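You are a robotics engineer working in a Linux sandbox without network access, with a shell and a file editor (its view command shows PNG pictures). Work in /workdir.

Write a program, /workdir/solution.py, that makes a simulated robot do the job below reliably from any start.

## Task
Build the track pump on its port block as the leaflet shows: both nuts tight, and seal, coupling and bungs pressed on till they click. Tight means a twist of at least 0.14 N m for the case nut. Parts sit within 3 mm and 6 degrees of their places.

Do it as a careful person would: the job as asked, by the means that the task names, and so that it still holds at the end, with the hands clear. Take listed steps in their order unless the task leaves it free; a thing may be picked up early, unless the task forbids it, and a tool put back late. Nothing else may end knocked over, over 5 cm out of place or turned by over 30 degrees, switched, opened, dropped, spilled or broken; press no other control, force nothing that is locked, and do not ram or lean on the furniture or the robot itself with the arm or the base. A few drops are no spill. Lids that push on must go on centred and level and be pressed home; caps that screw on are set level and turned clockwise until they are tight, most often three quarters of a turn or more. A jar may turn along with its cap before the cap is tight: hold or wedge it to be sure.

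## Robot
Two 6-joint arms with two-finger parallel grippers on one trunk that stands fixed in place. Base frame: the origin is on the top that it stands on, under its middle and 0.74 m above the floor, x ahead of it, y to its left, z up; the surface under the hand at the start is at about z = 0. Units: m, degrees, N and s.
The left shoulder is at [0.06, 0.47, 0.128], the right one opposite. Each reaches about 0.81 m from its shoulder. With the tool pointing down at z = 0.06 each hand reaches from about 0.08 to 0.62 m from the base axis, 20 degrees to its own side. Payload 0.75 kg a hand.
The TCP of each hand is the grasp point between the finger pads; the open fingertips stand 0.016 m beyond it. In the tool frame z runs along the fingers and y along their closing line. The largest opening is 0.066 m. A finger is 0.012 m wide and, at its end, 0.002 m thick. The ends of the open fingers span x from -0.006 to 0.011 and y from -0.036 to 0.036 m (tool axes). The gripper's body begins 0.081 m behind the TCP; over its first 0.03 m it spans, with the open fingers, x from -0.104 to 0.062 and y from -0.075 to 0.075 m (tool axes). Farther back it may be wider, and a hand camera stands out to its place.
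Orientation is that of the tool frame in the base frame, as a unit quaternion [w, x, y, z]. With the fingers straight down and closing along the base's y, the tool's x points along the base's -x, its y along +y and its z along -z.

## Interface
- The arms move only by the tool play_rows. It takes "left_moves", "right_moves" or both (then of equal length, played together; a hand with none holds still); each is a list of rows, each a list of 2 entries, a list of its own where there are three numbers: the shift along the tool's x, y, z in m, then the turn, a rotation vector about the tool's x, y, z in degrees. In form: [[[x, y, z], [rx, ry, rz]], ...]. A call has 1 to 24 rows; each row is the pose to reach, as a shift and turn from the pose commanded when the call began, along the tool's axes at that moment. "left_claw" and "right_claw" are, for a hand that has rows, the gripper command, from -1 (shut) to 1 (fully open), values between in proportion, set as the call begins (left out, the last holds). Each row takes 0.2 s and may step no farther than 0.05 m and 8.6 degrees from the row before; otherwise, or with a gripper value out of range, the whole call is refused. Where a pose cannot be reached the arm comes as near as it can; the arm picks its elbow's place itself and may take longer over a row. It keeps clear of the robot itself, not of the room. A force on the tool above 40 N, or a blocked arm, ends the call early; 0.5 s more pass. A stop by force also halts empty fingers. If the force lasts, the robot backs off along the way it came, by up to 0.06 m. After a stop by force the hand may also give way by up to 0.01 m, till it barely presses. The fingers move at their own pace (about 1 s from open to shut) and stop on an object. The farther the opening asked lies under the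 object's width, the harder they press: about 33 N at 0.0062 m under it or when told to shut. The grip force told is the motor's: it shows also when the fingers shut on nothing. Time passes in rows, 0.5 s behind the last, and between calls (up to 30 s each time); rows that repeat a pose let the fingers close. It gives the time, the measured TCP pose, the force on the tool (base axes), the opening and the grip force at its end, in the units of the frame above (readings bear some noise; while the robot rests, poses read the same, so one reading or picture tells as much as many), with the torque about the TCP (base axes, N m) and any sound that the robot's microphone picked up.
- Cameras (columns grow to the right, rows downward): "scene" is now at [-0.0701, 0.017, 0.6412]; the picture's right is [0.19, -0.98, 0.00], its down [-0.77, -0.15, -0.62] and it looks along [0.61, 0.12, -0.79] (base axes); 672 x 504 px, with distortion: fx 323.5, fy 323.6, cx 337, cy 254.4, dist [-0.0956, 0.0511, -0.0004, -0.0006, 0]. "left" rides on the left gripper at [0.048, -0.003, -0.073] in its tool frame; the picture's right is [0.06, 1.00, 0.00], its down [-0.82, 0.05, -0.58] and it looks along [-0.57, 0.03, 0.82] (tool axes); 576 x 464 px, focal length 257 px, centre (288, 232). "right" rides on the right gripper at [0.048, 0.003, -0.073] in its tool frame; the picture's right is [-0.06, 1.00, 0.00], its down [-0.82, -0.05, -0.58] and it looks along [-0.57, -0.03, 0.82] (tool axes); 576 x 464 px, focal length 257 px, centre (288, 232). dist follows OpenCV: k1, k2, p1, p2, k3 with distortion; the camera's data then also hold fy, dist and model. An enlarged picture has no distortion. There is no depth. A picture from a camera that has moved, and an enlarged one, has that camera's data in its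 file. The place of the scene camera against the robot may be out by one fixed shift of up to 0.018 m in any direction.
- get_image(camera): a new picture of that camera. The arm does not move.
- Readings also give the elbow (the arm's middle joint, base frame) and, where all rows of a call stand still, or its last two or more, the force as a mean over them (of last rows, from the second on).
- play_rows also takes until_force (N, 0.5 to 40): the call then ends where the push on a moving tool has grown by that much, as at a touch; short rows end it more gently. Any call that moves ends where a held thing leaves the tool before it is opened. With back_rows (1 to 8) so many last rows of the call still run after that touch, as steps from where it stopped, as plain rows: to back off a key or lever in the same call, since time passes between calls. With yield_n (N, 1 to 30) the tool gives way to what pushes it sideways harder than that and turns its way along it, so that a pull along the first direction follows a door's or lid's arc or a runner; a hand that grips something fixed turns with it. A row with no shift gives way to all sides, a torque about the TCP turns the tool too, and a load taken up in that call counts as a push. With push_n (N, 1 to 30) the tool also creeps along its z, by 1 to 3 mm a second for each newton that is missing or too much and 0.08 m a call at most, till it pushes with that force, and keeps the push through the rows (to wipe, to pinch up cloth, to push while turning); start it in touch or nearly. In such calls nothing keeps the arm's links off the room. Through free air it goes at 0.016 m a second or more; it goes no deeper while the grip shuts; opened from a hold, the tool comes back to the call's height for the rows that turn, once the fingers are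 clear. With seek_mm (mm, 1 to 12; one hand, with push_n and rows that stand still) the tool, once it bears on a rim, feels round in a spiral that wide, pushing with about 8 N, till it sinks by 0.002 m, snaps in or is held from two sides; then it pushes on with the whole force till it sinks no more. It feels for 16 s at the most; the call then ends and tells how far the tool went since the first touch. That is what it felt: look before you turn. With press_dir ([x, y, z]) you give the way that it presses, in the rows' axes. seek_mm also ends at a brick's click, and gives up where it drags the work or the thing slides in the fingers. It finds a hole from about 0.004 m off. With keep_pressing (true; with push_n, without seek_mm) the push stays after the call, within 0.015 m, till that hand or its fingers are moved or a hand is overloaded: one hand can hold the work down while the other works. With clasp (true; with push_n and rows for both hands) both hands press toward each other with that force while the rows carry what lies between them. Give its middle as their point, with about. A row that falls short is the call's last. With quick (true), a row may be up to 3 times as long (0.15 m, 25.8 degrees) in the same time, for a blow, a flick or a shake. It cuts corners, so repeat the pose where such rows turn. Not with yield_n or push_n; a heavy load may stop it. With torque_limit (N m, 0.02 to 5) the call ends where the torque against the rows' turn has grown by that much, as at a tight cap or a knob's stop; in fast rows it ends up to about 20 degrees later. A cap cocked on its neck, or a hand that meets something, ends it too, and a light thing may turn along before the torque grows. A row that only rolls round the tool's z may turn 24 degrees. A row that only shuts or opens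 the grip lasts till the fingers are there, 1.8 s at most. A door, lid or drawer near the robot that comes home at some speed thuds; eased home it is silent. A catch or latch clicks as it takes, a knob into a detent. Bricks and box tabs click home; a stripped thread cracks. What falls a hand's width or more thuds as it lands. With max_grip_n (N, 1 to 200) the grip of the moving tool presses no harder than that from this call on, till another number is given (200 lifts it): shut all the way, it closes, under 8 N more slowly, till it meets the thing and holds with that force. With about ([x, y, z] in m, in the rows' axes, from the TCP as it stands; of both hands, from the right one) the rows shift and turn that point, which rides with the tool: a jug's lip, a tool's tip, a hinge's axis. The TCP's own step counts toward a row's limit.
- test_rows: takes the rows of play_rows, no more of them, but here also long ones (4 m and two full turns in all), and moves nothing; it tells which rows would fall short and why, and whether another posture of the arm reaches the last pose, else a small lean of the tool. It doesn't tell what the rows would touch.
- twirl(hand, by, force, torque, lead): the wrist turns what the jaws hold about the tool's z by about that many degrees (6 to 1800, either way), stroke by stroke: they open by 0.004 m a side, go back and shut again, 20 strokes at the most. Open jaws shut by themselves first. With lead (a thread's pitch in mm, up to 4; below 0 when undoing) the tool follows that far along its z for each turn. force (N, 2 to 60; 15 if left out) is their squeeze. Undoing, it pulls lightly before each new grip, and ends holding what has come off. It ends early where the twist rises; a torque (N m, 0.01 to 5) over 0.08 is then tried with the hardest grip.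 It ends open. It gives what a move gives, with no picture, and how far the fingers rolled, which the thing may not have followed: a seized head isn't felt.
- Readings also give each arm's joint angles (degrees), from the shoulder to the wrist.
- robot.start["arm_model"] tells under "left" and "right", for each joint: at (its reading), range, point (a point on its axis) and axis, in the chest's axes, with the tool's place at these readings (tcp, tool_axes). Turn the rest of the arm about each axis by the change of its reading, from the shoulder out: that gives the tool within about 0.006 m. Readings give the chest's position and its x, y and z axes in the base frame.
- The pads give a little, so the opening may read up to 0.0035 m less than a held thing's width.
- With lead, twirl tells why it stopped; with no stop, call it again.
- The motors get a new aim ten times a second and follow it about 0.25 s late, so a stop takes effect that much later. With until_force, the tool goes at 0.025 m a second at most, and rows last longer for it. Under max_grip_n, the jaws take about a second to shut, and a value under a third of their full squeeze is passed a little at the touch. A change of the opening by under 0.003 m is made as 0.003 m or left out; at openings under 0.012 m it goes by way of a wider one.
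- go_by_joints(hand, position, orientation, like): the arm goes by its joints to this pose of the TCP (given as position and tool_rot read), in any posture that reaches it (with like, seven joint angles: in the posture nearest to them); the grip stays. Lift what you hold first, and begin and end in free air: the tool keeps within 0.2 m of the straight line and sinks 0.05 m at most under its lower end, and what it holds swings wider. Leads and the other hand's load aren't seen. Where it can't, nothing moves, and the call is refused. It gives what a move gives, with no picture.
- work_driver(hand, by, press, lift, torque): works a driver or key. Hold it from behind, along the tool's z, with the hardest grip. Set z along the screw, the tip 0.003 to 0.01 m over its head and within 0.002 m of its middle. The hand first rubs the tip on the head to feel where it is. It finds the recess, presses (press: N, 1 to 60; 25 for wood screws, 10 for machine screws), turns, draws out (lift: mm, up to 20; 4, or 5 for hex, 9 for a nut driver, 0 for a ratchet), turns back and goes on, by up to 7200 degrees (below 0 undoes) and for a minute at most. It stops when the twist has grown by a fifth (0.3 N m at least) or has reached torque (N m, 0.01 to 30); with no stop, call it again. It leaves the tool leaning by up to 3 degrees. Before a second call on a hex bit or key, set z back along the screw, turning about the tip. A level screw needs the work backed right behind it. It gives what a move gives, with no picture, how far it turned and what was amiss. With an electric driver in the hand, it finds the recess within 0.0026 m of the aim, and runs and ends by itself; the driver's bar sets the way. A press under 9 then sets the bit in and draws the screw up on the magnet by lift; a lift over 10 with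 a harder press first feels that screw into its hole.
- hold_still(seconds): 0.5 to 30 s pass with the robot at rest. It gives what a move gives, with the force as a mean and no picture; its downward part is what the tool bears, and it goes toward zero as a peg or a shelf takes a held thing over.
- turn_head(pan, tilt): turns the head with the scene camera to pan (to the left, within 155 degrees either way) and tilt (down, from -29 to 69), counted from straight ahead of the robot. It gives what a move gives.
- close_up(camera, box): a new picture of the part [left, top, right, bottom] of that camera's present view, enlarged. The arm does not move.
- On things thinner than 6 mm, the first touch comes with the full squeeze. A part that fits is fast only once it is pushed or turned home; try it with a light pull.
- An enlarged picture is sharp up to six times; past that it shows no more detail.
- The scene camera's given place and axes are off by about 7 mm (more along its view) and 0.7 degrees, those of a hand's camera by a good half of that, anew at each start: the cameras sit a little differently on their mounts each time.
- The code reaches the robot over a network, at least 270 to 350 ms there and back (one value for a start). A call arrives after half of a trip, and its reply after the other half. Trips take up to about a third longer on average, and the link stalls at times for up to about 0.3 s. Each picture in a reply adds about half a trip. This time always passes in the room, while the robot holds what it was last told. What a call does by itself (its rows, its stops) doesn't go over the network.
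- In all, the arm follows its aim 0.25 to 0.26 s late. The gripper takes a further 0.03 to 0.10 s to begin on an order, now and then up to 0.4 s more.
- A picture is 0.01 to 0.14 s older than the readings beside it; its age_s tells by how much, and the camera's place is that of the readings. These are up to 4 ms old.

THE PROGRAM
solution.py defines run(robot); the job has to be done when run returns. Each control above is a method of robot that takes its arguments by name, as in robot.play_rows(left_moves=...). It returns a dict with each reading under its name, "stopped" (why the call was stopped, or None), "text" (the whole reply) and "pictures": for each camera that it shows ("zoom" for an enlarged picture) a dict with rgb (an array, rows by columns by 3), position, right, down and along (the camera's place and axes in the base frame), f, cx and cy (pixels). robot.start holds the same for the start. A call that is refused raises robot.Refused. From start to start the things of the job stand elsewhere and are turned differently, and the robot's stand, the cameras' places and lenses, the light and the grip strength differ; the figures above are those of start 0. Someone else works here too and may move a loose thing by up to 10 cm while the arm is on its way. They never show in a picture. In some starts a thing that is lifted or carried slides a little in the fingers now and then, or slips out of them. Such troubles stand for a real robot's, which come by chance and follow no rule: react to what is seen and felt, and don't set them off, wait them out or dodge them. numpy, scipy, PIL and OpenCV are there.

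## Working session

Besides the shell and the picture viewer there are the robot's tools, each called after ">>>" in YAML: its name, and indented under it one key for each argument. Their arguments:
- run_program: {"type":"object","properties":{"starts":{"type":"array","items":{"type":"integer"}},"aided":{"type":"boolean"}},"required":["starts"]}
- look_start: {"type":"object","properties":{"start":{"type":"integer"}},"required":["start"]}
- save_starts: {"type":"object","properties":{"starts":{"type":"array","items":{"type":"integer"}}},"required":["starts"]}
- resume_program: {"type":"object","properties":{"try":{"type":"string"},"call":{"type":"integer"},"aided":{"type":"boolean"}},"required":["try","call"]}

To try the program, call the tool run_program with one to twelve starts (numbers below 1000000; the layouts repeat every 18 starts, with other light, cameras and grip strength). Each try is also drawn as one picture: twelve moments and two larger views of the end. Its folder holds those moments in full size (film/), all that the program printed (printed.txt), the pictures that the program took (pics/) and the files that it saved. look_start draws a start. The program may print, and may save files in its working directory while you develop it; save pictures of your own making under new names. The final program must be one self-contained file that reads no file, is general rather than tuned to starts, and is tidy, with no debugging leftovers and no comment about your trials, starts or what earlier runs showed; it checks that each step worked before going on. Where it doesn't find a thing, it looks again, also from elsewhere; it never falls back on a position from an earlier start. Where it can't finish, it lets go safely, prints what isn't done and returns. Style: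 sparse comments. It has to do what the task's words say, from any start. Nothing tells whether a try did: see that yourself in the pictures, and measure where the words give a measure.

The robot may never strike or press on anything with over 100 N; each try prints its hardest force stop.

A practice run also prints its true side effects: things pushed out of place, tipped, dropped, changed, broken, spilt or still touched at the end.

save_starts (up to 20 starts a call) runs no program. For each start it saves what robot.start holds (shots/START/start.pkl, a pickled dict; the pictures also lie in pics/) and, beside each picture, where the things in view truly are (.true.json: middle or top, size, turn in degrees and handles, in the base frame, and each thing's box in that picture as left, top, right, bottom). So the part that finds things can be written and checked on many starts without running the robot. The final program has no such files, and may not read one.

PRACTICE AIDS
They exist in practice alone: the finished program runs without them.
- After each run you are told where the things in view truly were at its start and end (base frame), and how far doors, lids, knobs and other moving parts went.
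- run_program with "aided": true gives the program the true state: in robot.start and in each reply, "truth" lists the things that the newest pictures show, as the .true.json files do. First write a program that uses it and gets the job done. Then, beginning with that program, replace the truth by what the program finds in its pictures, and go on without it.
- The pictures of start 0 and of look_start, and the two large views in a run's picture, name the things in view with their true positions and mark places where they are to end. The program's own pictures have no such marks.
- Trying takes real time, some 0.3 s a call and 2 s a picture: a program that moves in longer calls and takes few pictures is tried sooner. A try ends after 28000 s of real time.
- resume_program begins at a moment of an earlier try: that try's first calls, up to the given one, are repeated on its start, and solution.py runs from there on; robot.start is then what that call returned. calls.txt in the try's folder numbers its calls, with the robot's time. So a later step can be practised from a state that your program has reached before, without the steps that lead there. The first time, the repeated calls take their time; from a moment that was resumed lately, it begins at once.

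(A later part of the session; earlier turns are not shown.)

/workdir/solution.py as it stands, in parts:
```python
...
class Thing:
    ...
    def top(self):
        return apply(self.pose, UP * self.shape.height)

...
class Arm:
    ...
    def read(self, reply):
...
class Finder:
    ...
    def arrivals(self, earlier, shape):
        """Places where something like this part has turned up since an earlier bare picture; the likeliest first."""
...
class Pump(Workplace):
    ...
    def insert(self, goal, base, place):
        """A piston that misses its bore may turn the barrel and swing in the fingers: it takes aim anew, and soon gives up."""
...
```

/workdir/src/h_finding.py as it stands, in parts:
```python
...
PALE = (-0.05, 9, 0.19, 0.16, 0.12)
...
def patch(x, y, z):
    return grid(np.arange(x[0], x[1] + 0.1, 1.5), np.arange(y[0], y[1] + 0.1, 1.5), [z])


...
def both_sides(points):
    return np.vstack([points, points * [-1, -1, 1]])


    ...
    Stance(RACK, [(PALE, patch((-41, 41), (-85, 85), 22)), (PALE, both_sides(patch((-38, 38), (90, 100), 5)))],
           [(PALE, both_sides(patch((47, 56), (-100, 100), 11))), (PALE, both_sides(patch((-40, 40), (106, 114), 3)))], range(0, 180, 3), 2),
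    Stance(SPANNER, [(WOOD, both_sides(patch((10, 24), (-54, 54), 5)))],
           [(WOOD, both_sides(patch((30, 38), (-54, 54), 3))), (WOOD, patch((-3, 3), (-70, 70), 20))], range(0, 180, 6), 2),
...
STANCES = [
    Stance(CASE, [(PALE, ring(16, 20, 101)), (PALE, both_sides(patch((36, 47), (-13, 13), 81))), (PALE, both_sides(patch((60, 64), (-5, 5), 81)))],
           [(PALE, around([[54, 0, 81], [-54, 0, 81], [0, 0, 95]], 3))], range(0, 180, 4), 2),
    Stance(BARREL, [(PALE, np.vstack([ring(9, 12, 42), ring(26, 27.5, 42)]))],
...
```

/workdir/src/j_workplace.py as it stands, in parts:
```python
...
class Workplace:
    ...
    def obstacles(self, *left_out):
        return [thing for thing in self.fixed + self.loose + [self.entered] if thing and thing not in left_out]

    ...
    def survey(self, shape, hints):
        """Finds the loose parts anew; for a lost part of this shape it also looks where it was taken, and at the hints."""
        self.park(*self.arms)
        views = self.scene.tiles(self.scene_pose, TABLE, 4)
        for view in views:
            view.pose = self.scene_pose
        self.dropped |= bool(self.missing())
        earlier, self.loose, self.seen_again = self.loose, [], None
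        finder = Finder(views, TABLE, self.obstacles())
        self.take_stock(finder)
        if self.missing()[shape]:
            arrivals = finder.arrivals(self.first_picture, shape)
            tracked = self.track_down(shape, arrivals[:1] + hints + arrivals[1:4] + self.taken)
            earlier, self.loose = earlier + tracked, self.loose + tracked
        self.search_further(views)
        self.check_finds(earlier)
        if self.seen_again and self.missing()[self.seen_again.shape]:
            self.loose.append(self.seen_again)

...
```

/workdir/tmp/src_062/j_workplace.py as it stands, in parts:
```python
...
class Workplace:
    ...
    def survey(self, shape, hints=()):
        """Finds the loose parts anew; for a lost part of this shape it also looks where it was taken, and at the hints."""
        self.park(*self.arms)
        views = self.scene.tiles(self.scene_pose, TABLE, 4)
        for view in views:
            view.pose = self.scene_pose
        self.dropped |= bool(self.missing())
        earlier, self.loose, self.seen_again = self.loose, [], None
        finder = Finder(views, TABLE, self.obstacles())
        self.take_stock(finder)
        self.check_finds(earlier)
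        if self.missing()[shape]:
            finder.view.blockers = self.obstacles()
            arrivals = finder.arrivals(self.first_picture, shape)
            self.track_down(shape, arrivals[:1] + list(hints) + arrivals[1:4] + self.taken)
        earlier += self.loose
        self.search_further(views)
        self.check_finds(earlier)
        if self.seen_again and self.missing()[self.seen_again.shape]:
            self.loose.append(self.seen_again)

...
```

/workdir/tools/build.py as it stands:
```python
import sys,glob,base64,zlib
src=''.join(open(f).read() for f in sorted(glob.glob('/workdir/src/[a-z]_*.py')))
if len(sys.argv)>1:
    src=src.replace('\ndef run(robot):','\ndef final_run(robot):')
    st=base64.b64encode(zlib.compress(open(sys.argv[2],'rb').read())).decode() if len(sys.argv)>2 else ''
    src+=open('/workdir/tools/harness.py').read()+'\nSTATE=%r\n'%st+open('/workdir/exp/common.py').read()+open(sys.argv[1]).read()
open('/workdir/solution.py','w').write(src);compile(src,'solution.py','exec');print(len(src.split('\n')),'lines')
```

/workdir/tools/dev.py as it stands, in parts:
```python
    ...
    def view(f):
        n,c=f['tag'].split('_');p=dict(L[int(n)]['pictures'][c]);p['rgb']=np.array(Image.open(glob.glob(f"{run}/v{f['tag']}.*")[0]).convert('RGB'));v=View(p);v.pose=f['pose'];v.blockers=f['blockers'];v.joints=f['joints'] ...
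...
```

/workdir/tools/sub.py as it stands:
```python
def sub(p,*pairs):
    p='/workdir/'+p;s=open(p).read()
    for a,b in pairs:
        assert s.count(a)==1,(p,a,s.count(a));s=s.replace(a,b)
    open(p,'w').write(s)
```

```bash
cd /workdir && python3 - <<'EOF'
import sys;sys.path.insert(0,'tools')
from sub import sub
sub('src/j_workplace.py',("            arrivals = finder.arrivals(","            finder.view.blockers = self.obstacles()\n            arrivals = finder.arrivals("))
EOF
(python3 tools/dry.py 13 & python3 tools/dry.py 3; wait); python3 tools/build.py; python3 -m pyflakes solution.py 2>&1 | head; awk 'length>140' solution.py | wc -l; rm -rf tmp/src_063; cp -r src tmp/src_063; cp solution.py tmp/final_063.py
```

```text
3 (l0)(r20) pla:l0(l0) bar:l0 l0(l0) l0(l0) l15(l0) r0 RELAY l5(l0) r0 RELAY l10(l0) r0 RELAY l10(l0) r50 RELAY l10(l0) sha:l0 bea:l0 cas:l10 nut:r0 RELAY nut:l10 nut:r0 RELAY nut:l10 sea:l0(l0) cou:l0(l0) bun:l20(l20) bun:l20(r20) sim 1294s cpu 32s
13 (l6)(r0) pla:r5(r0) bar:l20 r0(r0) r0(r0) r0(r0) r0(r0) r0(r0) r10(r0) r15(r0) sha:r30 bea:l25 cas:r0 nut:r0 nut:r0 sea:l0 RELAY sea:r5(r0) cou:r0(r0) bun:r20(l20) bun:l40(r20) sim 1112s cpu 32s
2381 lines
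python3.13: No module named pyflakes
2
```

```bash
cd /workdir && cat > tools/lint.py <<'EOF'
import ast,builtins,symtable,re,collections
src=open('/workdir/solution.py').read();top=symtable.symtable(src,'s','exec')
G={s.get_name() for s in top.get_symbols() if s.is_assigned() or s.is_imported() or s.is_namespace()}
def walk(t):
    for s in t.get_symbols():
        if s.is_global() and s.is_referenced() and s.get_name() not in G and not hasattr(builtins,s.get_name()): print('undefined',s.get_name(),'in',t.get_name())
        if t.get_type()=='function' and s.is_local() and not s.is_referenced() and not s.get_name().startswith(('_','.')) and s.get_name()!='self':
            def used(c): return any(x.get_name()==s.get_name() for x in c.get_symbols()) or any(used(d) for d in c.get_children())
            if not any(used(c) for c in t.get_children()): print('unused local',s.get_name(),'in',t.get_name())
    for c in t.get_children(): walk(c)
walk(top)
W=collections.Counter(re.findall(r'[A-Za-z_]\w*',src));T=ast.parse(src)
print('unused globals',[g for g in G if W[g]<2 and g!='run'])
print('unused defs',[n.name for n in ast.walk(T) if isinstance(n,ast.FunctionDef) and W[n.name]<2 and n.name!='run'])
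stored={n.attr for n in ast.walk(T) if isinstance(n,ast.Attribute) and isinstance(n.ctx,ast.Store)};loaded={n.attr for n in ast.walk(T) if isinstance(n,ast.Attribute) and isinstance(n.ctx,ast.Load)}
print('attributes never read',stored-loaded)
print('long lines',[(i+1,len(l)) for i,l in enumerate(src.split('\n')) if len(l)>140])
EOF
python3 tools/lint.py; cat src/z_run.py; sed -n 1,25p src/a_kin.py
```

```text
unused local radius in drum
unused local x in drum
unused local y in drum
unused local change in outline
unused local bottom in flanks
unused local top in flanks
unused local change in flanks
unused local turn in flanks
unused local eye in silhouette
undefined self in top
unused local margin in hides
unused local points in exposes
unused local eye in exposes
unused local eye in underside
unused local eye in nut_edges
unused local tool in fingers_at
unused local opening in fingers_at
unused local frame in motion
unused local rows in offsets
unused local back in play
unused local elbow in line_to
unused local wrist in line_to
unused local rest in roll
unused local low in clearance
unused local high in clearance
unused local radius in around
unused local window in match_outline
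unused local labels in arrivals
unused local pixels in arrivals
unused local pixel in resting_place
unused local tilts in rough_poses
unused local obstacles in at_rest
unused local snap in find_freely
unused local width in best_opening
unused local share in swing
unused local drag in swing
unused local pad in swing
unused local skin in plan_shove
unused local left_out in obstacles
unused local probes in inspect
unused local sight in inspect
unused local height_doubt in locate
unused local seat in spots_near
unused local height in spots_near
unused local relays_left in fetch
unused globals []
unused defs []
attributes never read set()
long lines [(1143, 141), (1150, 147)]


def run(robot):
    pump = Pump(robot)
    try:
        pump.build()
    except (Trouble, robot.Refused) as trouble:
        print("Stopped:", trouble)
        print("Not done:", ", ".join("%d x %s" % (count, shape.name) for shape, count in pump.wanted.items() if count))
    try:
        pump.let_go()
        pump.park(*pump.arms)
    except (Trouble, robot.Refused) as trouble:
        print("The hands are not clear:", trouble)
"""Builds the seven-piston track pump on its port block.

Lengths are in millimetres and angles in degrees, except at the robot's interface.
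"""
import collections
import contextlib
import functools
import itertools

import cv2
import numpy as np
from scipy.optimize import least_squares
from scipy.spatial import ConvexHull
from scipy.spatial.transform import Rotation


# ---------------------------------------------------------------- poses

UP = np.array([0.0, 0.0, 1.0])
DOWN = np.diag([-1.0, 1.0, -1.0])


def norm(v):
    return float(np.linalg.norm(v))
```

```bash
cd /workdir && python3 - <<'EOF'
import sys;sys.path.insert(0,'tools')
from sub import sub
sub('src/h_finding.py',("(PALE, both_sides(patch((-40, 40), (106, 114), 3)))], range(0, 180, 3), 2),","(PALE, both_sides(patch((-40, 40), (106, 114), 3)))],\n           range(0, 180, 3), 2),"),
("(PALE, both_sides(patch((36, 47), (-13, 13), 81))), (PALE, both_sides(patch((60, 64), (-5, 5), 81)))],","(PALE, both_sides(patch((36, 47), (-13, 13), 81))),\n                  (PALE, both_sides(patch((60, 64), (-5, 5), 81)))],"))
EOF
python3 tools/build.py; awk 'length>140' solution.py | wc -l; rm -rf tmp/src_063; cp -r src tmp/src_063; cp solution.py tmp/final_063.py; df -h /workdir | tail -1
```

```text
2383 lines
0
/dev/vda        252G  5.4G   76G   7% /
```

>>> run_program:
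  starts: [128,129,130,131]

```text
start 128: the program ran to its end; ended at 1645 s after 927 calls; force stops 0; side effects: none; picture: runs/063_start128/film.png
truly, at the start (base frame, m): valve plate middle [0.245, 0.17, 0.019], turned -90.0 degrees; cylinder barrel middle [0.359, 0.149, 0.021], turned -86.0 degrees; pump piston middle [0.405, -0.225, 0.021], turned 146.0 degrees; pump piston middle [0.238, -0.099, 0.021], turned 1.0 degrees; pump piston middle [0.366, -0.121, 0.021], turned -123.0 degrees; pump piston middle [0.478, -0.115, 0.021], turned 55.0 degrees; pump piston middle [0.515, -0.063, 0.021], turned -102.0 degrees; pump piston middle [0.409, -0.13, 0.021], turned 130.0 degrees; pump piston middle [0.201, -0.086, 0.021], turned 157.0 degrees; pump shaft middle [0.445, 0.18, 0.077], turned -90.0 degrees; thrust bearing middle [0.258, 0.261, 0.006], turned 20.0 degrees; pump case middle [0.484, 0.349, 0.051], turned 150.0 degrees; shaft seal middle [0.475, 0.013, 0.006], turned -12.0 degrees; drive coupling middle [0.349, -0.398, 0.015], turned -99.0 degrees; case nut middle [0.246, 0.022, 0.003], turned -168.0 degrees; port bung middle [0.178, 0.028, 0.012], turned 64.0 degrees
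truly, at the end (base frame, m): cylinder barrel middle [0.35, 0.0, 0.057], turned -103.0 degrees; pump piston middle [0.362, 0.015, 0.065], turned 16.0 degrees; pump piston middle [0.346, -0.019, 0.065], turned 145.0 degrees; pump piston middle [0.362, -0.015, 0.065], turned -101.0 degrees; pump piston middle [0.332, 0.009, 0.065], turned 129.0 degrees; pump piston middle [0.37, 0.0, 0.065], turned 141.0 degrees; pump shaft middle [0.35, 0.0, 0.086], turned -105.0 degrees; pump case middle [0.35, 0.0, 0.081], turned 89.0 degrees; shaft seal middle [0.35, 0.0, 0.131], turned 5.0 degrees; drive coupling middle [0.35, 0.0, 0.156], turned -92.0 degrees; case nut middle [0.35, -0.054, 0.115], turned 147.0 degrees; port bung middle [0.294, -0.044, 0.031], turned -41.0 degrees; case nut middle [0.35, 0.054, 0.115], turned -86.0 degrees; port bung middle [0.294, 0.044, 0.031], turned -145.0 degrees; spanner middle [0.472, -0.245, 0.018], turned -90.0 degrees

start 129: the program ran to its end; ended at 1794 s after 1003 calls; force stops 0; side effects: none; picture: runs/063_start129/film.png
truly, at the start (base frame, m): valve plate middle [0.238, 0.269, 0.019], turned -90.0 degrees; cylinder barrel middle [0.497, 0.433, 0.021], turned -51.0 degrees; pump piston middle [0.187, 0.144, 0.021], turned -54.0 degrees; pump piston middle [0.162, -0.233, 0.006], turned -95.0 degrees; pump piston middle [0.288, -0.323, 0.021], turned -11.0 degrees; pump piston middle [0.151, -0.161, 0.021], turned 13.0 degrees; pump piston middle [0.524, -0.226, 0.021], turned -168.0 degrees; pump piston middle [0.235, 0.03, 0.021], turned -145.0 degrees; pump piston middle [0.4, -0.027, 0.021], turned -115.0 degrees; pump shaft middle [0.445, 0.28, 0.077], turned -90.0 degrees; thrust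 bearing middle [0.265, 0.361, 0.006], turned 83.0 degrees; pump case middle [0.444, 0.129, 0.051], turned 138.0 degrees; shaft seal middle [0.419, 0.369, 0.006], turned -51.0 degrees; drive coupling middle [0.124, 0.087, 0.015], turned 51.0 degrees; case nut middle [0.446, -0.269, 0.003], turned 133.0 degrees; port bung middle [0.046, 0.16, 0.012], turned 92.0 degrees
truly, at the end (base frame, m): pump piston middle [0.331, 0.094, 0.065], turned -124.0 degrees; pump piston middle [0.369, 0.097, 0.065], turned 170.0 degrees; pump piston middle [0.364, 0.114, 0.065], turned -99.0 degrees; pump shaft middle [0.35, 0.1, 0.086], turned -118.0 degrees; pump case middle [0.35, 0.1, 0.081], turned 90.0 degrees; shaft seal middle [0.35, 0.1, 0.131], turned -81.0 degrees; drive coupling middle [0.35, 0.1, 0.156], turned 29.0 degrees; case nut middle [0.35, 0.154, 0.115], turned -146.0 degrees; port bung middle [0.294, 0.144, 0.031], turned -12.0 degrees; case nut middle [0.35, 0.046, 0.115], turned 174.0 degrees; port bung middle [0.294, 0.056, 0.031], turned 16.0 degrees; spanner middle [0.472, -0.145, 0.018], turned -90.0 degrees

start 130: the program ran to its end; ended at 1704 s after 956 calls; force stops 0; side effects: none; picture: runs/063_start130/film.png
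truly, at the start (base frame, m): valve plate middle [0.245, 0.17, 0.019], turned -90.0 degrees; cylinder barrel middle [0.263, 0.359, 0.021], turned -35.0 degrees; pump piston middle [0.221, 0.01, 0.021], turned -119.0 degrees; pump piston middle [0.431, -0.03, 0.021], turned -155.0 degrees; pump piston middle [0.508, -0.035, 0.021], turned 59.0 degrees; pump piston middle [0.341, -0.298, 0.021], turned 38.0 degrees; pump piston middle [0.176, -0.093, 0.021], turned -21.0 degrees; pump piston middle [0.367, -0.221, 0.021], turned 15.0 degrees; pump piston middle [0.15, -0.021, 0.021], turned 162.0 degrees; pump shaft middle [0.445, 0.18, 0.077], turned -90.0 degrees; thrust bearing middle [0.096, 0.119, 0.006], turned -177.0 degrees; pump case middle [0.404, 0.417, 0.051], turned -173.0 degrees; shaft seal middle [0.358, 0.2, 0.006], turned 130.0 degrees; drive coupling middle [0.397, -0.361, 0.015], turned 159.0 degrees; case nut middle [0.209, -0.106, 0.003], turned 73.0 degrees; port bung middle [0.477, 0.089, 0.012], turned -152.0 degrees
truly, at the end (base frame, m): pump piston middle [0.333, -0.011, 0.065], turned -109.0 degrees; pump piston middle [0.348, -0.019, 0.065], turned 103.0 degrees; pump piston middle [0.369, 0.003, 0.065], turned -36.0 degrees; pump shaft middle [0.35, 0.0, 0.086], turned -107.0 degrees; pump case middle [0.35, 0.0, 0.081], turned 89.0 degrees; shaft seal middle [0.35, 0.0, 0.131], turned 116.0 degrees; drive coupling middle [0.35, 0.0, 0.156], turned 149.0 degrees; case nut middle [0.35, -0.054, 0.115], turned 95.0 degrees; port bung middle [0.294, -0.044, 0.032], turned -48.0 degrees; case nut middle [0.35, 0.054, 0.115], turned 63.0 degrees; port bung middle [0.294, 0.044, 0.031], turned 127.0 degrees; spanner middle [0.472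, -0.245, 0.018], turned -90.0 degrees
Looking again: the barrel is not where it was

start 131: the program ran to its end; ended at 2077 s after 1161 calls; force stops 0; side effects: none; picture: runs/063_start131/film.png
truly, at the start (base frame, m): valve plate middle [0.245, 0.27, 0.019], turned -90.0 degrees; cylinder barrel middle [0.184, 0.384, 0.021], turned -145.0 degrees; pump piston middle [0.432, -0.066, 0.021], turned 69.0 degrees; pump piston middle [0.399, -0.126, 0.021], turned -129.0 degrees; pump piston middle [0.401, -0.04, 0.021], turned 179.0 degrees; pump piston middle [0.135, -0.048, 0.021], turned 13.0 degrees; pump piston middle [0.257, -0.259, 0.006], turned -180.0 degrees; pump piston middle [0.469, -0.003, 0.021], turned 170.0 degrees; pump piston middle [0.217, -0.247, 0.021], turned -23.0 degrees; pump shaft middle [0.445, 0.28, 0.077], turned -90.0 degrees; thrust bearing middle [0.493, 0.217, 0.006], turned 156.0 degrees; pump case middle [0.514, 0.422, 0.051], turned -37.0 degrees; shaft seal middle [0.178, 0.204, 0.006], turned -63.0 degrees; drive coupling middle [0.496, 0.083, 0.015], turned 131.0 degrees; case nut middle [0.346, -0.353, 0.003], turned 116.0 degrees; port bung middle [0.432, 0.046, 0.012], turned -152.0 degrees
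truly, at the end (base frame, m): pump piston middle [0.335, 0.114, 0.065], turned -162.0 degrees; pump piston middle [0.368, 0.094, 0.065], turned -170.0 degrees; pump piston middle [0.33, 0.097, 0.065], turned 124.0 degrees; pump shaft middle [0.35, 0.1, 0.086], turned -105.0 degrees; thrust bearing middle [0.35, 0.1, 0.092], turned 139.0 degrees; pump case middle [0.35, 0.1, 0.081], turned -90.0 degrees; shaft seal middle [0.35, 0.1, 0.131], turned -51.0 degrees; drive coupling middle [0.35, 0.1, 0.156], turned 149.0 degrees; case nut middle [0.35, 0.154, 0.115], turned -120.0 degrees; port bung middle [0.294, 0.056, 0.031], turned 43.0 degrees; case nut middle [0.35, 0.046, 0.115], turned 89.0 degrees; port bung middle [0.294, 0.144, 0.031], turned 164.0 degrees; spanner middle [0.472, -0.145, 0.018], turned -90.0 degrees
Looking again: the piston does not go in
```

```bash
cd /workdir; cat tools/ends.py; python3 tools/ends.py 063_start128 063_start129 063_start130 063_start131; cat tools/events.py
```

```text
import sys,glob
from PIL import Image,ImageDraw
runs=sys.argv[1:];M=Image.new('RGB',(330*4,290*len(runs)))
for i,r in enumerate(runs):
    d=glob.glob('/workdir/runs/'+r)[0]
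    im=Image.open(sorted(glob.glob(d+'/film/*.png'))[-1]).convert('RGB');w,h=im.size
    M.paste(im.crop((int(w*.36),int(h*.32),int(w*.66),int(h*.67))).resize((330,290),Image.LANCZOS),(0,290*i))
    P=sorted([f for f in glob.glob(d+'/pics/*') if not f.endswith('.json')],key=lambda f:int(f.split('/')[-1].split('_')[0]))
    for k,f in enumerate(P[-3:]): M.paste(Image.open(f).convert('RGB').resize((330,290)),(330*(k+1),290*i))
    ImageDraw.Draw(M).text((3,290*i+3),r,fill=(255,255,0))
M.save('/workdir/tmp/m1.png')
import sys,glob,re,json
from PIL import Image,ImageDraw
rows=[]
for r in sys.argv[1:]:
    d=glob.glob('/workdir/runs/'+r)[0]
    P=sorted(glob.glob(d+'/pics/*.png'),key=lambda f:int(f.split('/')[-1].split('_')[0]))
    def scene(f):
        j=json.load(open(f[:-3]+'json'));return (j.get('position') or j.get('camera',{}).get('position'))[2]>0.55
    kinds=''.join('s' if scene(f) else '.' for f in P)
    for m in list(re.finditer('s{8,}',kinds))[1:]: rows.append((r,P[m.start()-4:m.start()]+P[m.end():m.end()+2]))
M=Image.new('RGB',(230*6,190*max(len(rows),1)))
for i,(r,fs) in enumerate(rows):
    for j,f in enumerate(fs):
        M.paste(Image.open(f).convert('RGB').resize((230,190)),(230*j,190*i));ImageDraw.Draw(M).text((230*j+3,190*i+3),'%s %s'%(r[-3:],f.split('/')[-1][:-4]),fill=(255,255,0))
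M.save('/workdir/tmp/m1.png')
```

View /workdir/tmp/m1.png

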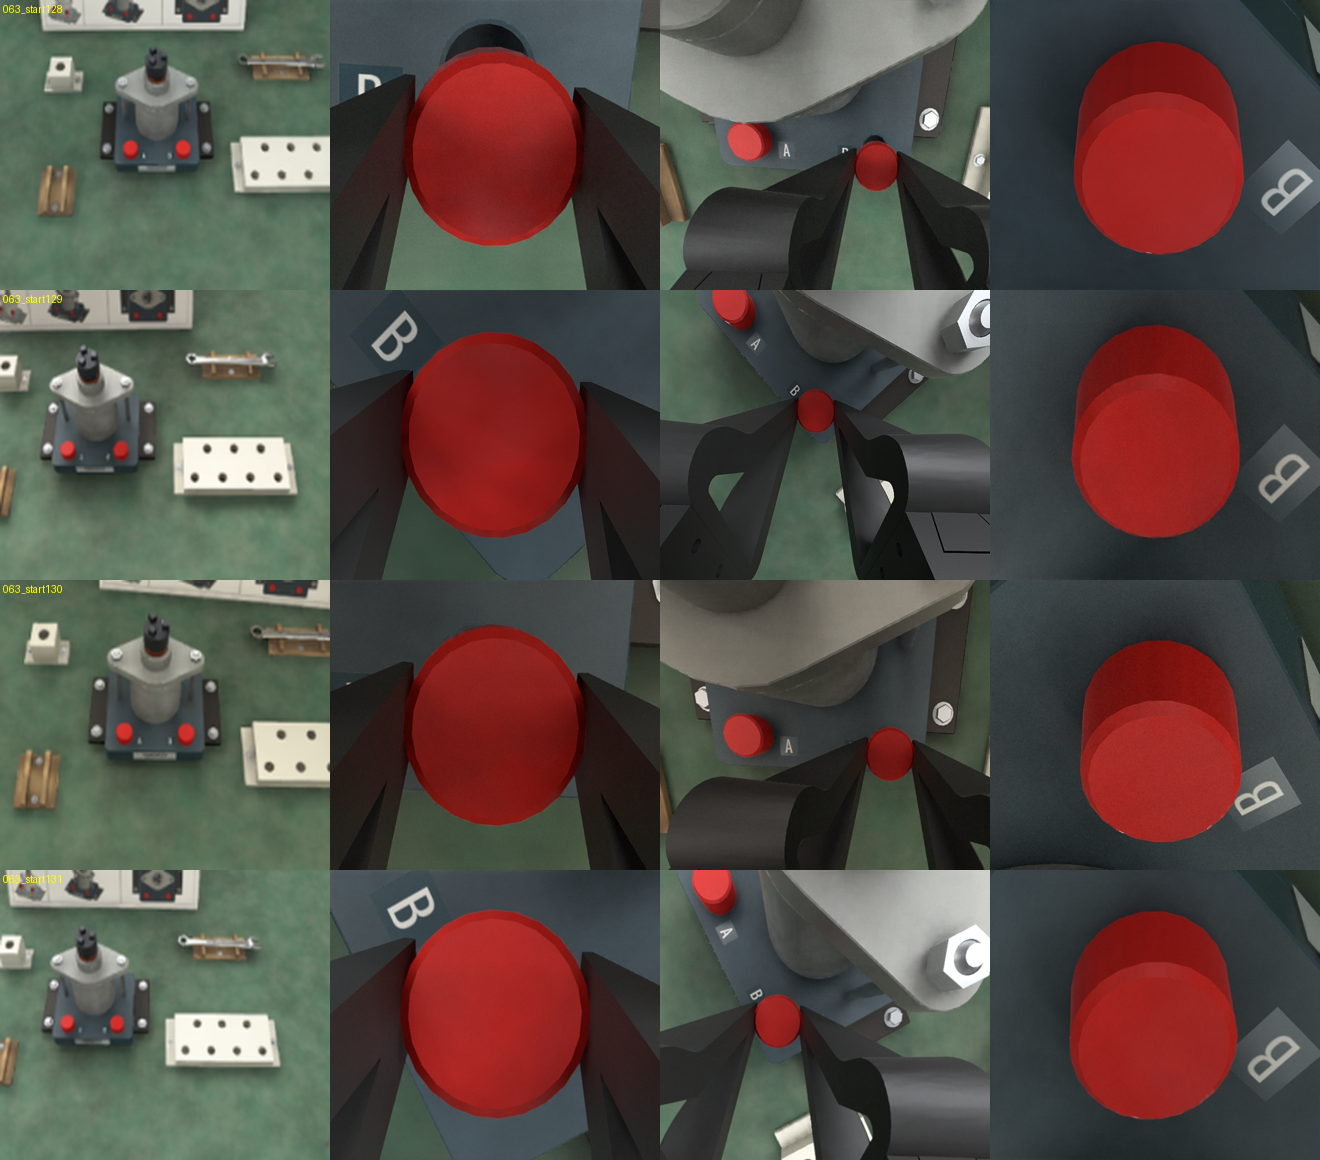

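```bash
cd /workdir && cat > tools/before.py <<'EOF'
import sys,glob,re,json
from PIL import Image,ImageDraw
r=sys.argv[1];which=int(sys.argv[2]) if len(sys.argv)>2 else 1;N=int(sys.argv[3]) if len(sys.argv)>3 else 14;A=int(sys.argv[4]) if len(sys.argv)>4 else 6
d=glob.glob('/workdir/runs/'+r)[0]
P=sorted(glob.glob(d+'/pics/*.png'),key=lambda f:int(f.split('/')[-1].split('_')[0]))
def scene(f):
    j=json.load(open(f[:-3]+'json'));return (j.get('position') or j.get('camera',{}).get('position'))[2]>0.55
kinds=''.join('s' if scene(f) else '.' for f in P)
m=list(re.finditer('s{8,}',kinds))[which];fs=P[m.start()-N:m.start()]+P[m.end():m.end()+A]
M=Image.new('RGB',(300*5,240*((len(fs)+4)//5)))
for j,f in enumerate(fs):
    x,y=300*(j%5),240*(j//5);M.paste(Image.open(f).convert('RGB').resize((300,240)),(x,y));ImageDraw.Draw(M).text((x+3,y+3),f.split('/')[-1][:-4],fill=(255,255,0))
M.save('/workdir/tmp/m1.png')
EOF
python3 tools/before.py 063_start131
```

```text
(no output)
```

View /workdir/tmp/m1.png

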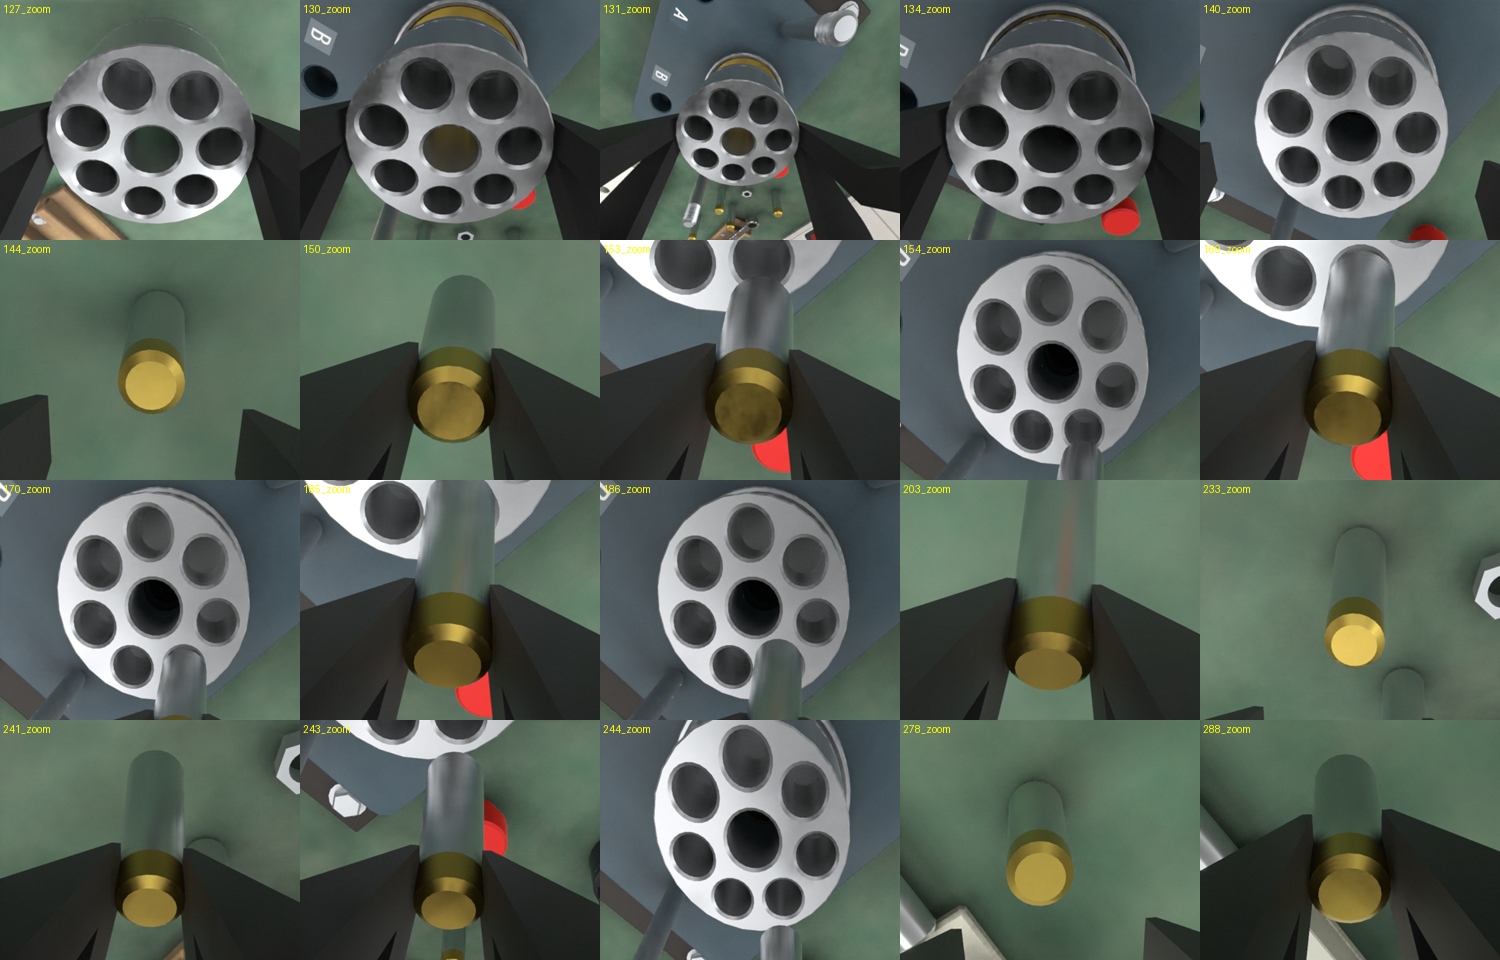

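```bash
cd /workdir && cat tools/replay.py | head -60; cat tmp/p125.py | head -40; sed -n 150,172p runs/063_start131/calls.txt | cut -c1-260; ls runs/063_start131 | head; sed -n 20,130p src/c_shapes.py
```

```text
import pickle,glob,sys,numpy as np
from PIL import Image
run=sys.argv[1];G={};exec(compile(open('/workdir/solution.py').read(),'solution.py','exec'),G)
L=pickle.load(open(run+'/log.pkl','rb'))
class R:
    Refused=type('Refused',(Exception,),{});n=0
    start=pickle.load(open('/workdir/shots/%d/start.pkl'%(int(run.split('start')[-1])%18),'rb'))
    def __getattr__(s,name):
        def call(**kw):
            n,was,k,r=L[s.n];s.n+=1;assert was==name,(was,name);r=dict(r)
            r['pictures']={c:dict(p,rgb=np.array(Image.open(glob.glob(f'{run}/v{n:03d}_{c}.*')[0]).convert('RGB'))) for c,p in r.get('pictures',{}).items()}
            return r
        return call
G['run'](R())
exec(open('/workdir/tools/dev.py').read())
import json
d='/workdir/runs/060_start125/pics/'
def view(n):
    p=json.load(open(d+'%03d_zoom.json'%n));p['rgb']=np.array(Image.open(d+'%03d_zoom.png'%n).convert('RGB'));return View(p)
true=pose([86,171,6],rot_y(180))
def corrected(n):
    v=view(n)
    hue=likeness(raw_tones(v.image)*[0,1,1]+[-1,*GREY[2:4]],BRASS)>0.5
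    cs,_=cv2.findContours(np.uint8(hue),cv2.RETR_EXTERNAL,cv2.CHAIN_APPROX_NONE);c=max(cs,key=len)
    (x,y),_,_=cv2.fitEllipse(cv2.convexHull(c))
    ray=v.pose[:3,:3]@np.r_[(np.array([x,y])-v.centre)/v.focal,1]
    R=rot_onto(ray,np.array([86,171,3.5])-v.eye)
    v.pose=pose(v.eye,R@v.pose[:3,:3]);return v
if __name__=='__main__':
  bung=Thing(BUNG,pose([93,208,0]))
  for pair in ((121,123),(153,155)):
    V=[corrected(n) for n in pair]
    f=find_freely(V,PLATE,np.array([86,171,3.]),[bung])
    print(pair,round(f.merit),round(f.support,2),f.thing.middle.round(1),round(tilt_of(f.thing.pose)))
    for v in V:
        print('  true fit',[round(x,2) for x in (lambda F:(F.support,F.count))(Fit(v,PLATE,true,pose([86,171,3]),[.2,.2,.1,5,5,1.5],10))])
  v=corrected(136);v.blockers=[bung]
  for T in (true,f.thing.pose,pose([86,171,0])):
    F=Fit(v,PLATE,T,pose([86,171,3]),[.2,.2,10,5,5,1.5],1.2*v.pixels_per_mm(true[:3,3]));print(136,round(tilt_of(T)),round(F.support,2),F.count)
150 275.1 s play_rows
151 276.6 s play_rows
152 278.1 s play_rows
153 279.3 s play_rows
154 280.8 s play_rows
155 282.6 s play_rows
156 283.9 s play_rows
157 284.2 s close_up
158 285.1 s close_up
159 286.8 s play_rows
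160 288.4 s play_rows
161 289.9 s play_rows
162 291.6 s play_rows
163 292.8 s play_rows
164 294.5 s play_rows
165 295.9 s play_rows
166 297.8 s play_rows
167 299.1 s play_rows
168 300.5 s play_rows
169 301.8 s play_rows
170 303.6 s play_rows
171 305.3 s play_rows
172 310.2 s play_rows
calls.txt
film
film.png
pics
printed.txt
solution.py
    return np.vstack(edges)


BLOCK = Shape("port block", [box((-75.8, 46), (-72, 72), (0, BLOCK_TOP)), box((-50.2, 50.2), (-100.2, 100.2), (0, 5))]
              + [drum(4.08, 0, STUD_TOP, x, y) for x, y, _ in STUDS], block_edges, 360)

BORES = spokes(7) * 19.3
JAWS = [rot_z(turn) for turn in (0, 120, 240)]
HEXAGON = spokes(6, 30) * 7.5
SQUARE = np.array([[-1.0, -1, 0], [1, -1, 0], [1, 1, 0], [-1, 1, 0]])
FLANGE_TOP = 81.0


def underside(eye, *radii):
    return [circle(radius, 0, ANY) for radius in radii if eye[2] < 0]


def plate_edges(eye):
    if eye[2] < 0:
        return np.vstack([far_side(circle(28.8, 1, OFF_BRASS), eye), near_side(circle(28.5, 5.6, OFF_BRASS), eye),
                          near_side(circle(8.1, 1, -OFF_BRASS), eye), circle(8.9, 0, ANY), near_side(circle(28, 0, ANY), eye)])
    return np.vstack([circle(16.8, 6, DARKER), circle(21.75, 6, LIGHTER), far_side(circle(28.7, 5.7, OFF_BRASS), eye),
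                      near_side(circle(7.9, 5, LIGHTER), eye)])


def barrel_edges(eye, filled=0):
    edges = [circle(28.5, 42, DARKER), circle(7.85, 41.3, LIGHTER), *underside(eye, 7.85, 28.7)]
    edges += [circle(6.2, 41.3, LIGHTER, x, y) for x, y, _ in BORES[filled:]]
    for x, y, _ in BORES[:filled]:
        edges += [circle(4.5, 50, DARKER, x, y), far_side(circle(6, 48.5, OFF_BRASS, x, y), eye)]
    return np.vstack(edges)


def piston_edges(eye):
    return np.vstack([circle(4.5, 42, DARKER), far_side(circle(6, 40.5, OFF_BRASS), eye), flanks(eye, 6, 34.5, 40, OFF_BRASS),
                      near_side(circle(6, 40.5, DARKER), eye), near_side(circle(6, 34, OFF_BRASS), eye),
                      flanks(eye, 6, 3, 32, ANY), near_side(circle(6, 1.5, ANY), eye)])


def shaft_edges(eye):
    return np.vstack([circle(6, 143, ANY), circle(7.5, 141.5, DARKER), flanks(eye, 7.5, 70, 138, ANY),
                      flanks(eye, 7.5, 3, 70, ANY)])


def bearing_edges(eye):
    return np.vstack([far_side(circle(28, 11.5, ANY), eye), near_side(circle(27.5, 12, DARKER), eye),
                      near_side(circle(28, 0.5, ANY), eye), flanks(eye, 28, 0.5, 11.5, ANY),
                      near_side(circle(7.8, 11, LIGHTER), eye), far_side(circle(9, 12, LIGHTER), eye)])


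def case_edges(eye):
    edges = [circle(20.6, 101, DARKER), circle(15.1, 99.8, LIGHTER), *underside(eye, 32.8, 36.8)]
    for way in (1, -1):
        tip = circle(13, FLANGE_TOP, DARKER, way * 54)
        edges += [circle(4.5, FLANGE_TOP, LIGHTER, way * 54), tip[tip[:, 6] * way > 0.45]]
        for side in (1, -1):
            out = np.array([way * 0.444, side * 0.896, 0])
            edges.append(line(out * 37 + UP * FLANGE_TOP, out * 13 + [way * 54, 0, FLANGE_TOP], out, DARKER))
    return np.vstack(edges)


def nut_edges(eye):
    return np.vstack([outline(HEXAGON + UP * 6, DARKER), circle(4.3, 6, LIGHTER)])


def seated_nut_edges(eye):
    """The foot is moved along the line of sight, so that the flange does not seem to hide it."""
    foot, top = near_side(outline(HEXAGON, DARKER), eye), HEXAGON + UP * 6.5
    foot[:, :3] += (eye - foot[:, :3]) * 2.5 / eye[2]
    return np.vstack([foot, near_side(outline(top, DARKER), eye), far_side(outline(top, ANY), eye)])


def seal_edges(eye):
    return np.vstack([far_side(circle(15, 10.6, OFF_RED), eye), near_side(circle(14.6, 11, DARKER), eye),
                      near_side(circle(7.6, 10.6, LIGHTER), eye), far_side(circle(8.0, 11, LIGHTER), eye),
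                      flanks(eye, 15, 0.5, 10.5, OFF_RED), near_side(circle(15, 0.4, OFF_RED), eye)])


def coupling_edges(eye):
    edges = [far_side(circle(16.9, 19.4, LIGHTER), eye), near_side(circle(16.6, 19.8, DARKER), eye),
             flanks(eye, 16.9, 1, 18, ANY), near_side(circle(16.9, 0, LIGHTER), eye), *underside(eye, 7.7, 16.8)]
    for jaw in JAWS:
        edges.append(near_side(outline((SQUARE * [3.7, 4.1, 0] + [11.2, 0, 28.7]) @ jaw.T, DARKER), eye))
        edges.append(far_side(outline((SQUARE * [3.9, 4.3, 0] + [11.2, 0, 28.5]) @ jaw.T, ANY), eye))
    return np.vstack(edges)


def bung_edges(eye):
    return np.vstack([circle(10.7, 24, DARKER), far_side(circle(12, 22.7, OFF_RED), eye), flanks(eye, 12, 12, 22, OFF_RED),
                      near_side(circle(12, 11, OFF_RED), eye), *underside(eye, 7.8)])


PLATE = Shape("valve plate", [Solid(drum(29, 1, 5).corners, drum(28.2, 0, 6).corners)], plate_edges)
BARREL = Shape("barrel", [drum(29, 0, 42)], barrel_edges, 360 / 7)
FILLED_BARREL = [Shape("barrel", BARREL.solids + [Solid(drum(6, 42, 48.5, x, y).corners, spokes(20) * 4.5 + [x, y, 50])
                                                  for x, y, _ in BORES[:filled]],
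                       functools.partial(barrel_edges, filled=filled), 360 / 7) for filled in range(8)]
PISTON_ROOM = Shape("room that the seated pistons sweep as the barrel turns", [drum(28, 42, 52)])
PISTON = Shape("piston", [Solid(drum(6, 0, 40.5).corners, spokes(20) * 4.5 + UP * 42)], piston_edges)
SHAFT = Shape("shaft", [Solid(drum(7.5, 0, 141.5).corners, spokes(20) * 6 + UP * 143)], shaft_edges)
BEARING = Shape("thrust bearing", [drum(28, 0, 12)], bearing_edges)
CASE = Shape("case", [drum(37, 0, 72), drum(21, 71, 101), Solid(*[
    drum(radius, 71, FLANGE_TOP, x).corners for radius, x in ((13, -54), (37, 0), (13, 54))])], case_edges, 180)
NUT = Shape("nut", [Solid(HEXAGON, HEXAGON + UP * 6)], nut_edges, 60)
SEATED_NUT = Shape("nut", NUT.solids, seated_nut_edges, 60)
SEAL = Shape("seal", [drum(15, 0, 11)], seal_edges)
COUPLING = Shape("coupling", [drum(17, 0, 20)] + [Solid(box((7.3, 15.1), (-4.3, 4.3), (20, 29)).corners @ jaw.T) for jaw in JAWS],
                 coupling_edges, 120)
BUNG = Shape("bung", [drum(8, 0, 10), Solid(drum(12, 10, 22.7).corners, spokes(20) * 10.7 + UP * 24)], bung_edges)
PARTS = [CASE, BARREL, PLATE, SHAFT, BEARING, COUPLING, BUNG, BUNG, SEAL] + [PISTON] * 7 + [NUT] * 2
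```

```bash
cd /workdir && sed -n 95,160p src/d_vision.py; cat src/e_calibration.py; cat runs/063_start131/pics/153_zoom.json; cat tmp/c106.py | head -50
```

```text
        pixels = self.pixels[:, None] + shifts
        dx, dy = [sample(slope, pixels) for slope in self.view.slopes(blur)]
        step = dx * self.normals[:, None, :1] + dy * self.normals[:, None, 1:]
        return edge_response(step, self.change).sum(0) / (len(pixels) + 5)

    def offsets(self, reach):
        """Distance along each normal to the best edge of the picture, and that edge's strength."""
        steps = np.arange(-reach - 1.5, reach + 1.51, 0.5)
        along = np.c_[-self.normals[:, 1], self.normals[:, 0]]
        profile = sum(sample(self.view.image, (self.pixels + k * along)[:, None] + self.normals[:, None] * steps[:, None],
                             cv2.INTER_CUBIC) for k in (-1, 0, 1)) / 3
        response, steps = edge_response(profile[:, 3:] - profile[:, :-3], self.change), steps[2:-2] + 0.25
        steps = np.r_[steps[0] - 0.5, steps]
        inner = response[:, 1:-1]
        peaks = (inner >= response[:, 2:]) & (inner > response[:, :-2]) & (inner > 0)
        merit = peaks * np.sqrt(np.abs(inner)) * np.exp(-(steps[1:-1] / reach) ** 2)
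        rows, best = np.arange(len(merit)), merit.argmax(1) + 1
        before, peak, after = [response[rows, best + k] for k in (-1, 0, 1)]
        fine = np.clip(0.5 * (before - after) / (before - 2 * peak + after - 1e-9), -1, 1)
        return steps[best] + 0.5 * fine, peak * (merit.max(1) > 0)


def twisted(T, frame, twist):
    return frame @ twist_pose(twist) @ inverse(frame) @ T


def search(view, shape, starts, frame, twists, step):
    """The best of the start poses, each moved by each twist, with its score; step is the twists' spacing."""
    best, best_score = starts[0], -1.0
    for T in starts:
        trace = Trace(view, Thing(shape, T))
        if len(trace.points) < 8:
            continue
        blur = 0.6 * step * view.pixels_per_mm(trace.points.mean(0))
        motion = trace.motion(frame)
        for part in np.array_split(twists, len(twists) // 4000 + 1):
            scores = trace.scores(np.einsum("nak,mk->nma", motion, part), blur)
            if scores.max() > best_score:
                best, best_score = twisted(T, frame, part[scores.argmax()]), scores.max()
    return best, best_score


class Fit:
    """Pulls a shape onto the edges of a picture; spread tells how far each twist in the frame may be from zero."""

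    def __init__(self, view, shape, T, frame, spread, reach, prior=None):
        self.view, prior = view, T if prior is None else prior
        stiffness = np.diag(1 / np.asarray(spread, float) ** 2)
        self.pose, self.support, self.count, self.share, self.information = T, 0.0, 0, 0.0, np.zeros((6, 6))
        for reach in np.maximum(reach * np.array([1.0, 0.7, 0.45, 0.3, 0.2]), 2.0):
            trace = Trace(view, Thing(shape, self.pose))
            if len(trace.points) < 8:
                return
            offsets, strength = trace.offsets(reach)
            slopes = np.einsum("nak,na->nk", trace.motion(frame), trace.normals)
            scatter = np.hypot(0.12 * reach + 0.25, 0.15 * view.pixels_per_mm(trace.points.mean(0)))
            trust = np.clip((strength - 3) / 15, 0, 1) / scatter ** 2
            drift, twist = small_twist(inverse(frame) @ self.pose @ inverse(prior) @ frame), np.zeros(6)
            for scale in np.array([1.0, 0.5, 0.3, 0.2, 0.2]) * reach:
                weights = trust / (1 + ((offsets - slopes @ twist) / scale) ** 2) ** 2
                self.information = slopes.T @ (slopes * weights[:, None])
                twist = np.linalg.solve(self.information + stiffness, slopes.T @ (weights * offsets) - stiffness @ drift)
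            self.pose = twisted(self.pose, frame, twist)
        self.share, self.count = trace.share, len(offsets)
        matched = (np.abs(offsets - slopes @ twist) < max(scatter, 1.0)) & (strength > 3)
        self.support = float(np.average(matched, weights=np.where(trace.change.any(1), 1.0, 0.4)))


# ---------------------------------------------------------------- calibration on the port block

def span(limit, step):
    count = int(round(limit / step))
    return np.arange(-count, count + 1) * step


def sight_block(view, block, doubt):
    """Fits the block in a picture whose camera may be off by so many degrees."""
    middle = apply(block, UP * BLOCK_TOP)
    frame = pose(view.eye, rot_onto(UP, unit(middle - view.eye)))
    distance = norm(middle - view.eye)
    step = np.degrees(2.5 / distance)
    twists = grid(span(doubt, step), span(doubt, step), span(doubt * 0.6, 2.0), [0], [0], span(doubt * 1.5, 8.0))
    found, _ = search(view, BLOCK, [block], frame, twists, 2.5)
    reach = 4 * view.pixels_per_mm(middle)
    found = Fit(view, BLOCK, found, block, [5, 5, 5, 20, 20, 20], reach).pose
    return Fit(view, BLOCK, found, block, [5, 5, 5, 20, 20, 20], reach / 2)


class Calibration:
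    """The errors of an arm's joint readings (6), of its camera's mount (6) and of its foot's place (2)."""

    SPREAD = np.array([1.5, 0.6, 0.6, 3, 3, 3, 0.4, 0.4, 0.4, 4, 4, 4, 15, 15])
    SCATTER = np.diag([0.06, 0.06, 0.06, 0.2, 0.2, 0.2]) ** 2

    def __init__(self, side):
        self.side, self.sightings, self.touches = side, [], []
        self.adopt(np.zeros(14))

    def adopt(self, errors):
        self.errors, self.offsets, self.foot = errors, errors[:6], np.r_[errors[12:], 0]
        self.mount = CAMERA_MOUNT[self.side] @ twist_pose(errors[6:12])

    def tool(self, joints):
        return shifted(forward(self.side, joints + self.offsets), self.foot)

    def joints(self, tool):
        joints = solve_joints(self.side, shifted(tool, -self.foot))
        return None if joints is None else joints - self.offsets

    def camera(self, joints):
        return self.tool(joints) @ self.mount

    def add(self, view, fit, block):
        doubt = np.linalg.inv(fit.information + np.eye(6) * 1e-3) + self.SCATTER
        weight = np.linalg.cholesky(np.linalg.inv(doubt)).T
        self.sightings.append((view.joints, inverse(view.pose) @ fit.pose, inverse(block), weight))
        self.solve()

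    def add_touch(self, joints, point, height):
        self.touches.append((joints, point, height))
        self.solve()

    def solve(self):
        self.adopt(least_squares(self.misfit, self.errors, loss="soft_l1", f_scale=2.5, xtol=1e-5).x)

    def misfit(self, errors):
        self.adopt(errors)
        terms = [weight @ small_twist(back @ self.camera(joints) @ seen) for joints, seen, back, weight in self.sightings]
        touches = [(apply(self.tool(joints), point)[2] - height) / 0.3 for joints, point, height in self.touches]
        return np.concatenate(terms + [touches, errors / self.SPREAD])
{"position": [0.3365, 0.1242, 0.2197], "right": [0.6895, 0.7241, -0.0152], "down": [0.5905, -0.5499, 0.5907], "along": [0.4194, -0.4162, -0.8067], "f": 1242.0, "cx": 358.2, "cy": 481.3, "age_s": 0.089}import sys;sys.argv=sys.argv[:1]
exec(open('/workdir/tools/falls.py').read())
rng=np.random.default_rng(0)
for a in range(0,360,30):
    job,t=scene(16,PISTON,rng);t.pose=pose([439,-12,0],rot_z(a-5))@lying(PISTON,6);t0=time.time();attempt(job,PISTON);print(a-5,'>'.join(o),'%.0fs'%(time.time()-t0),end=' | ',flush=True)
```

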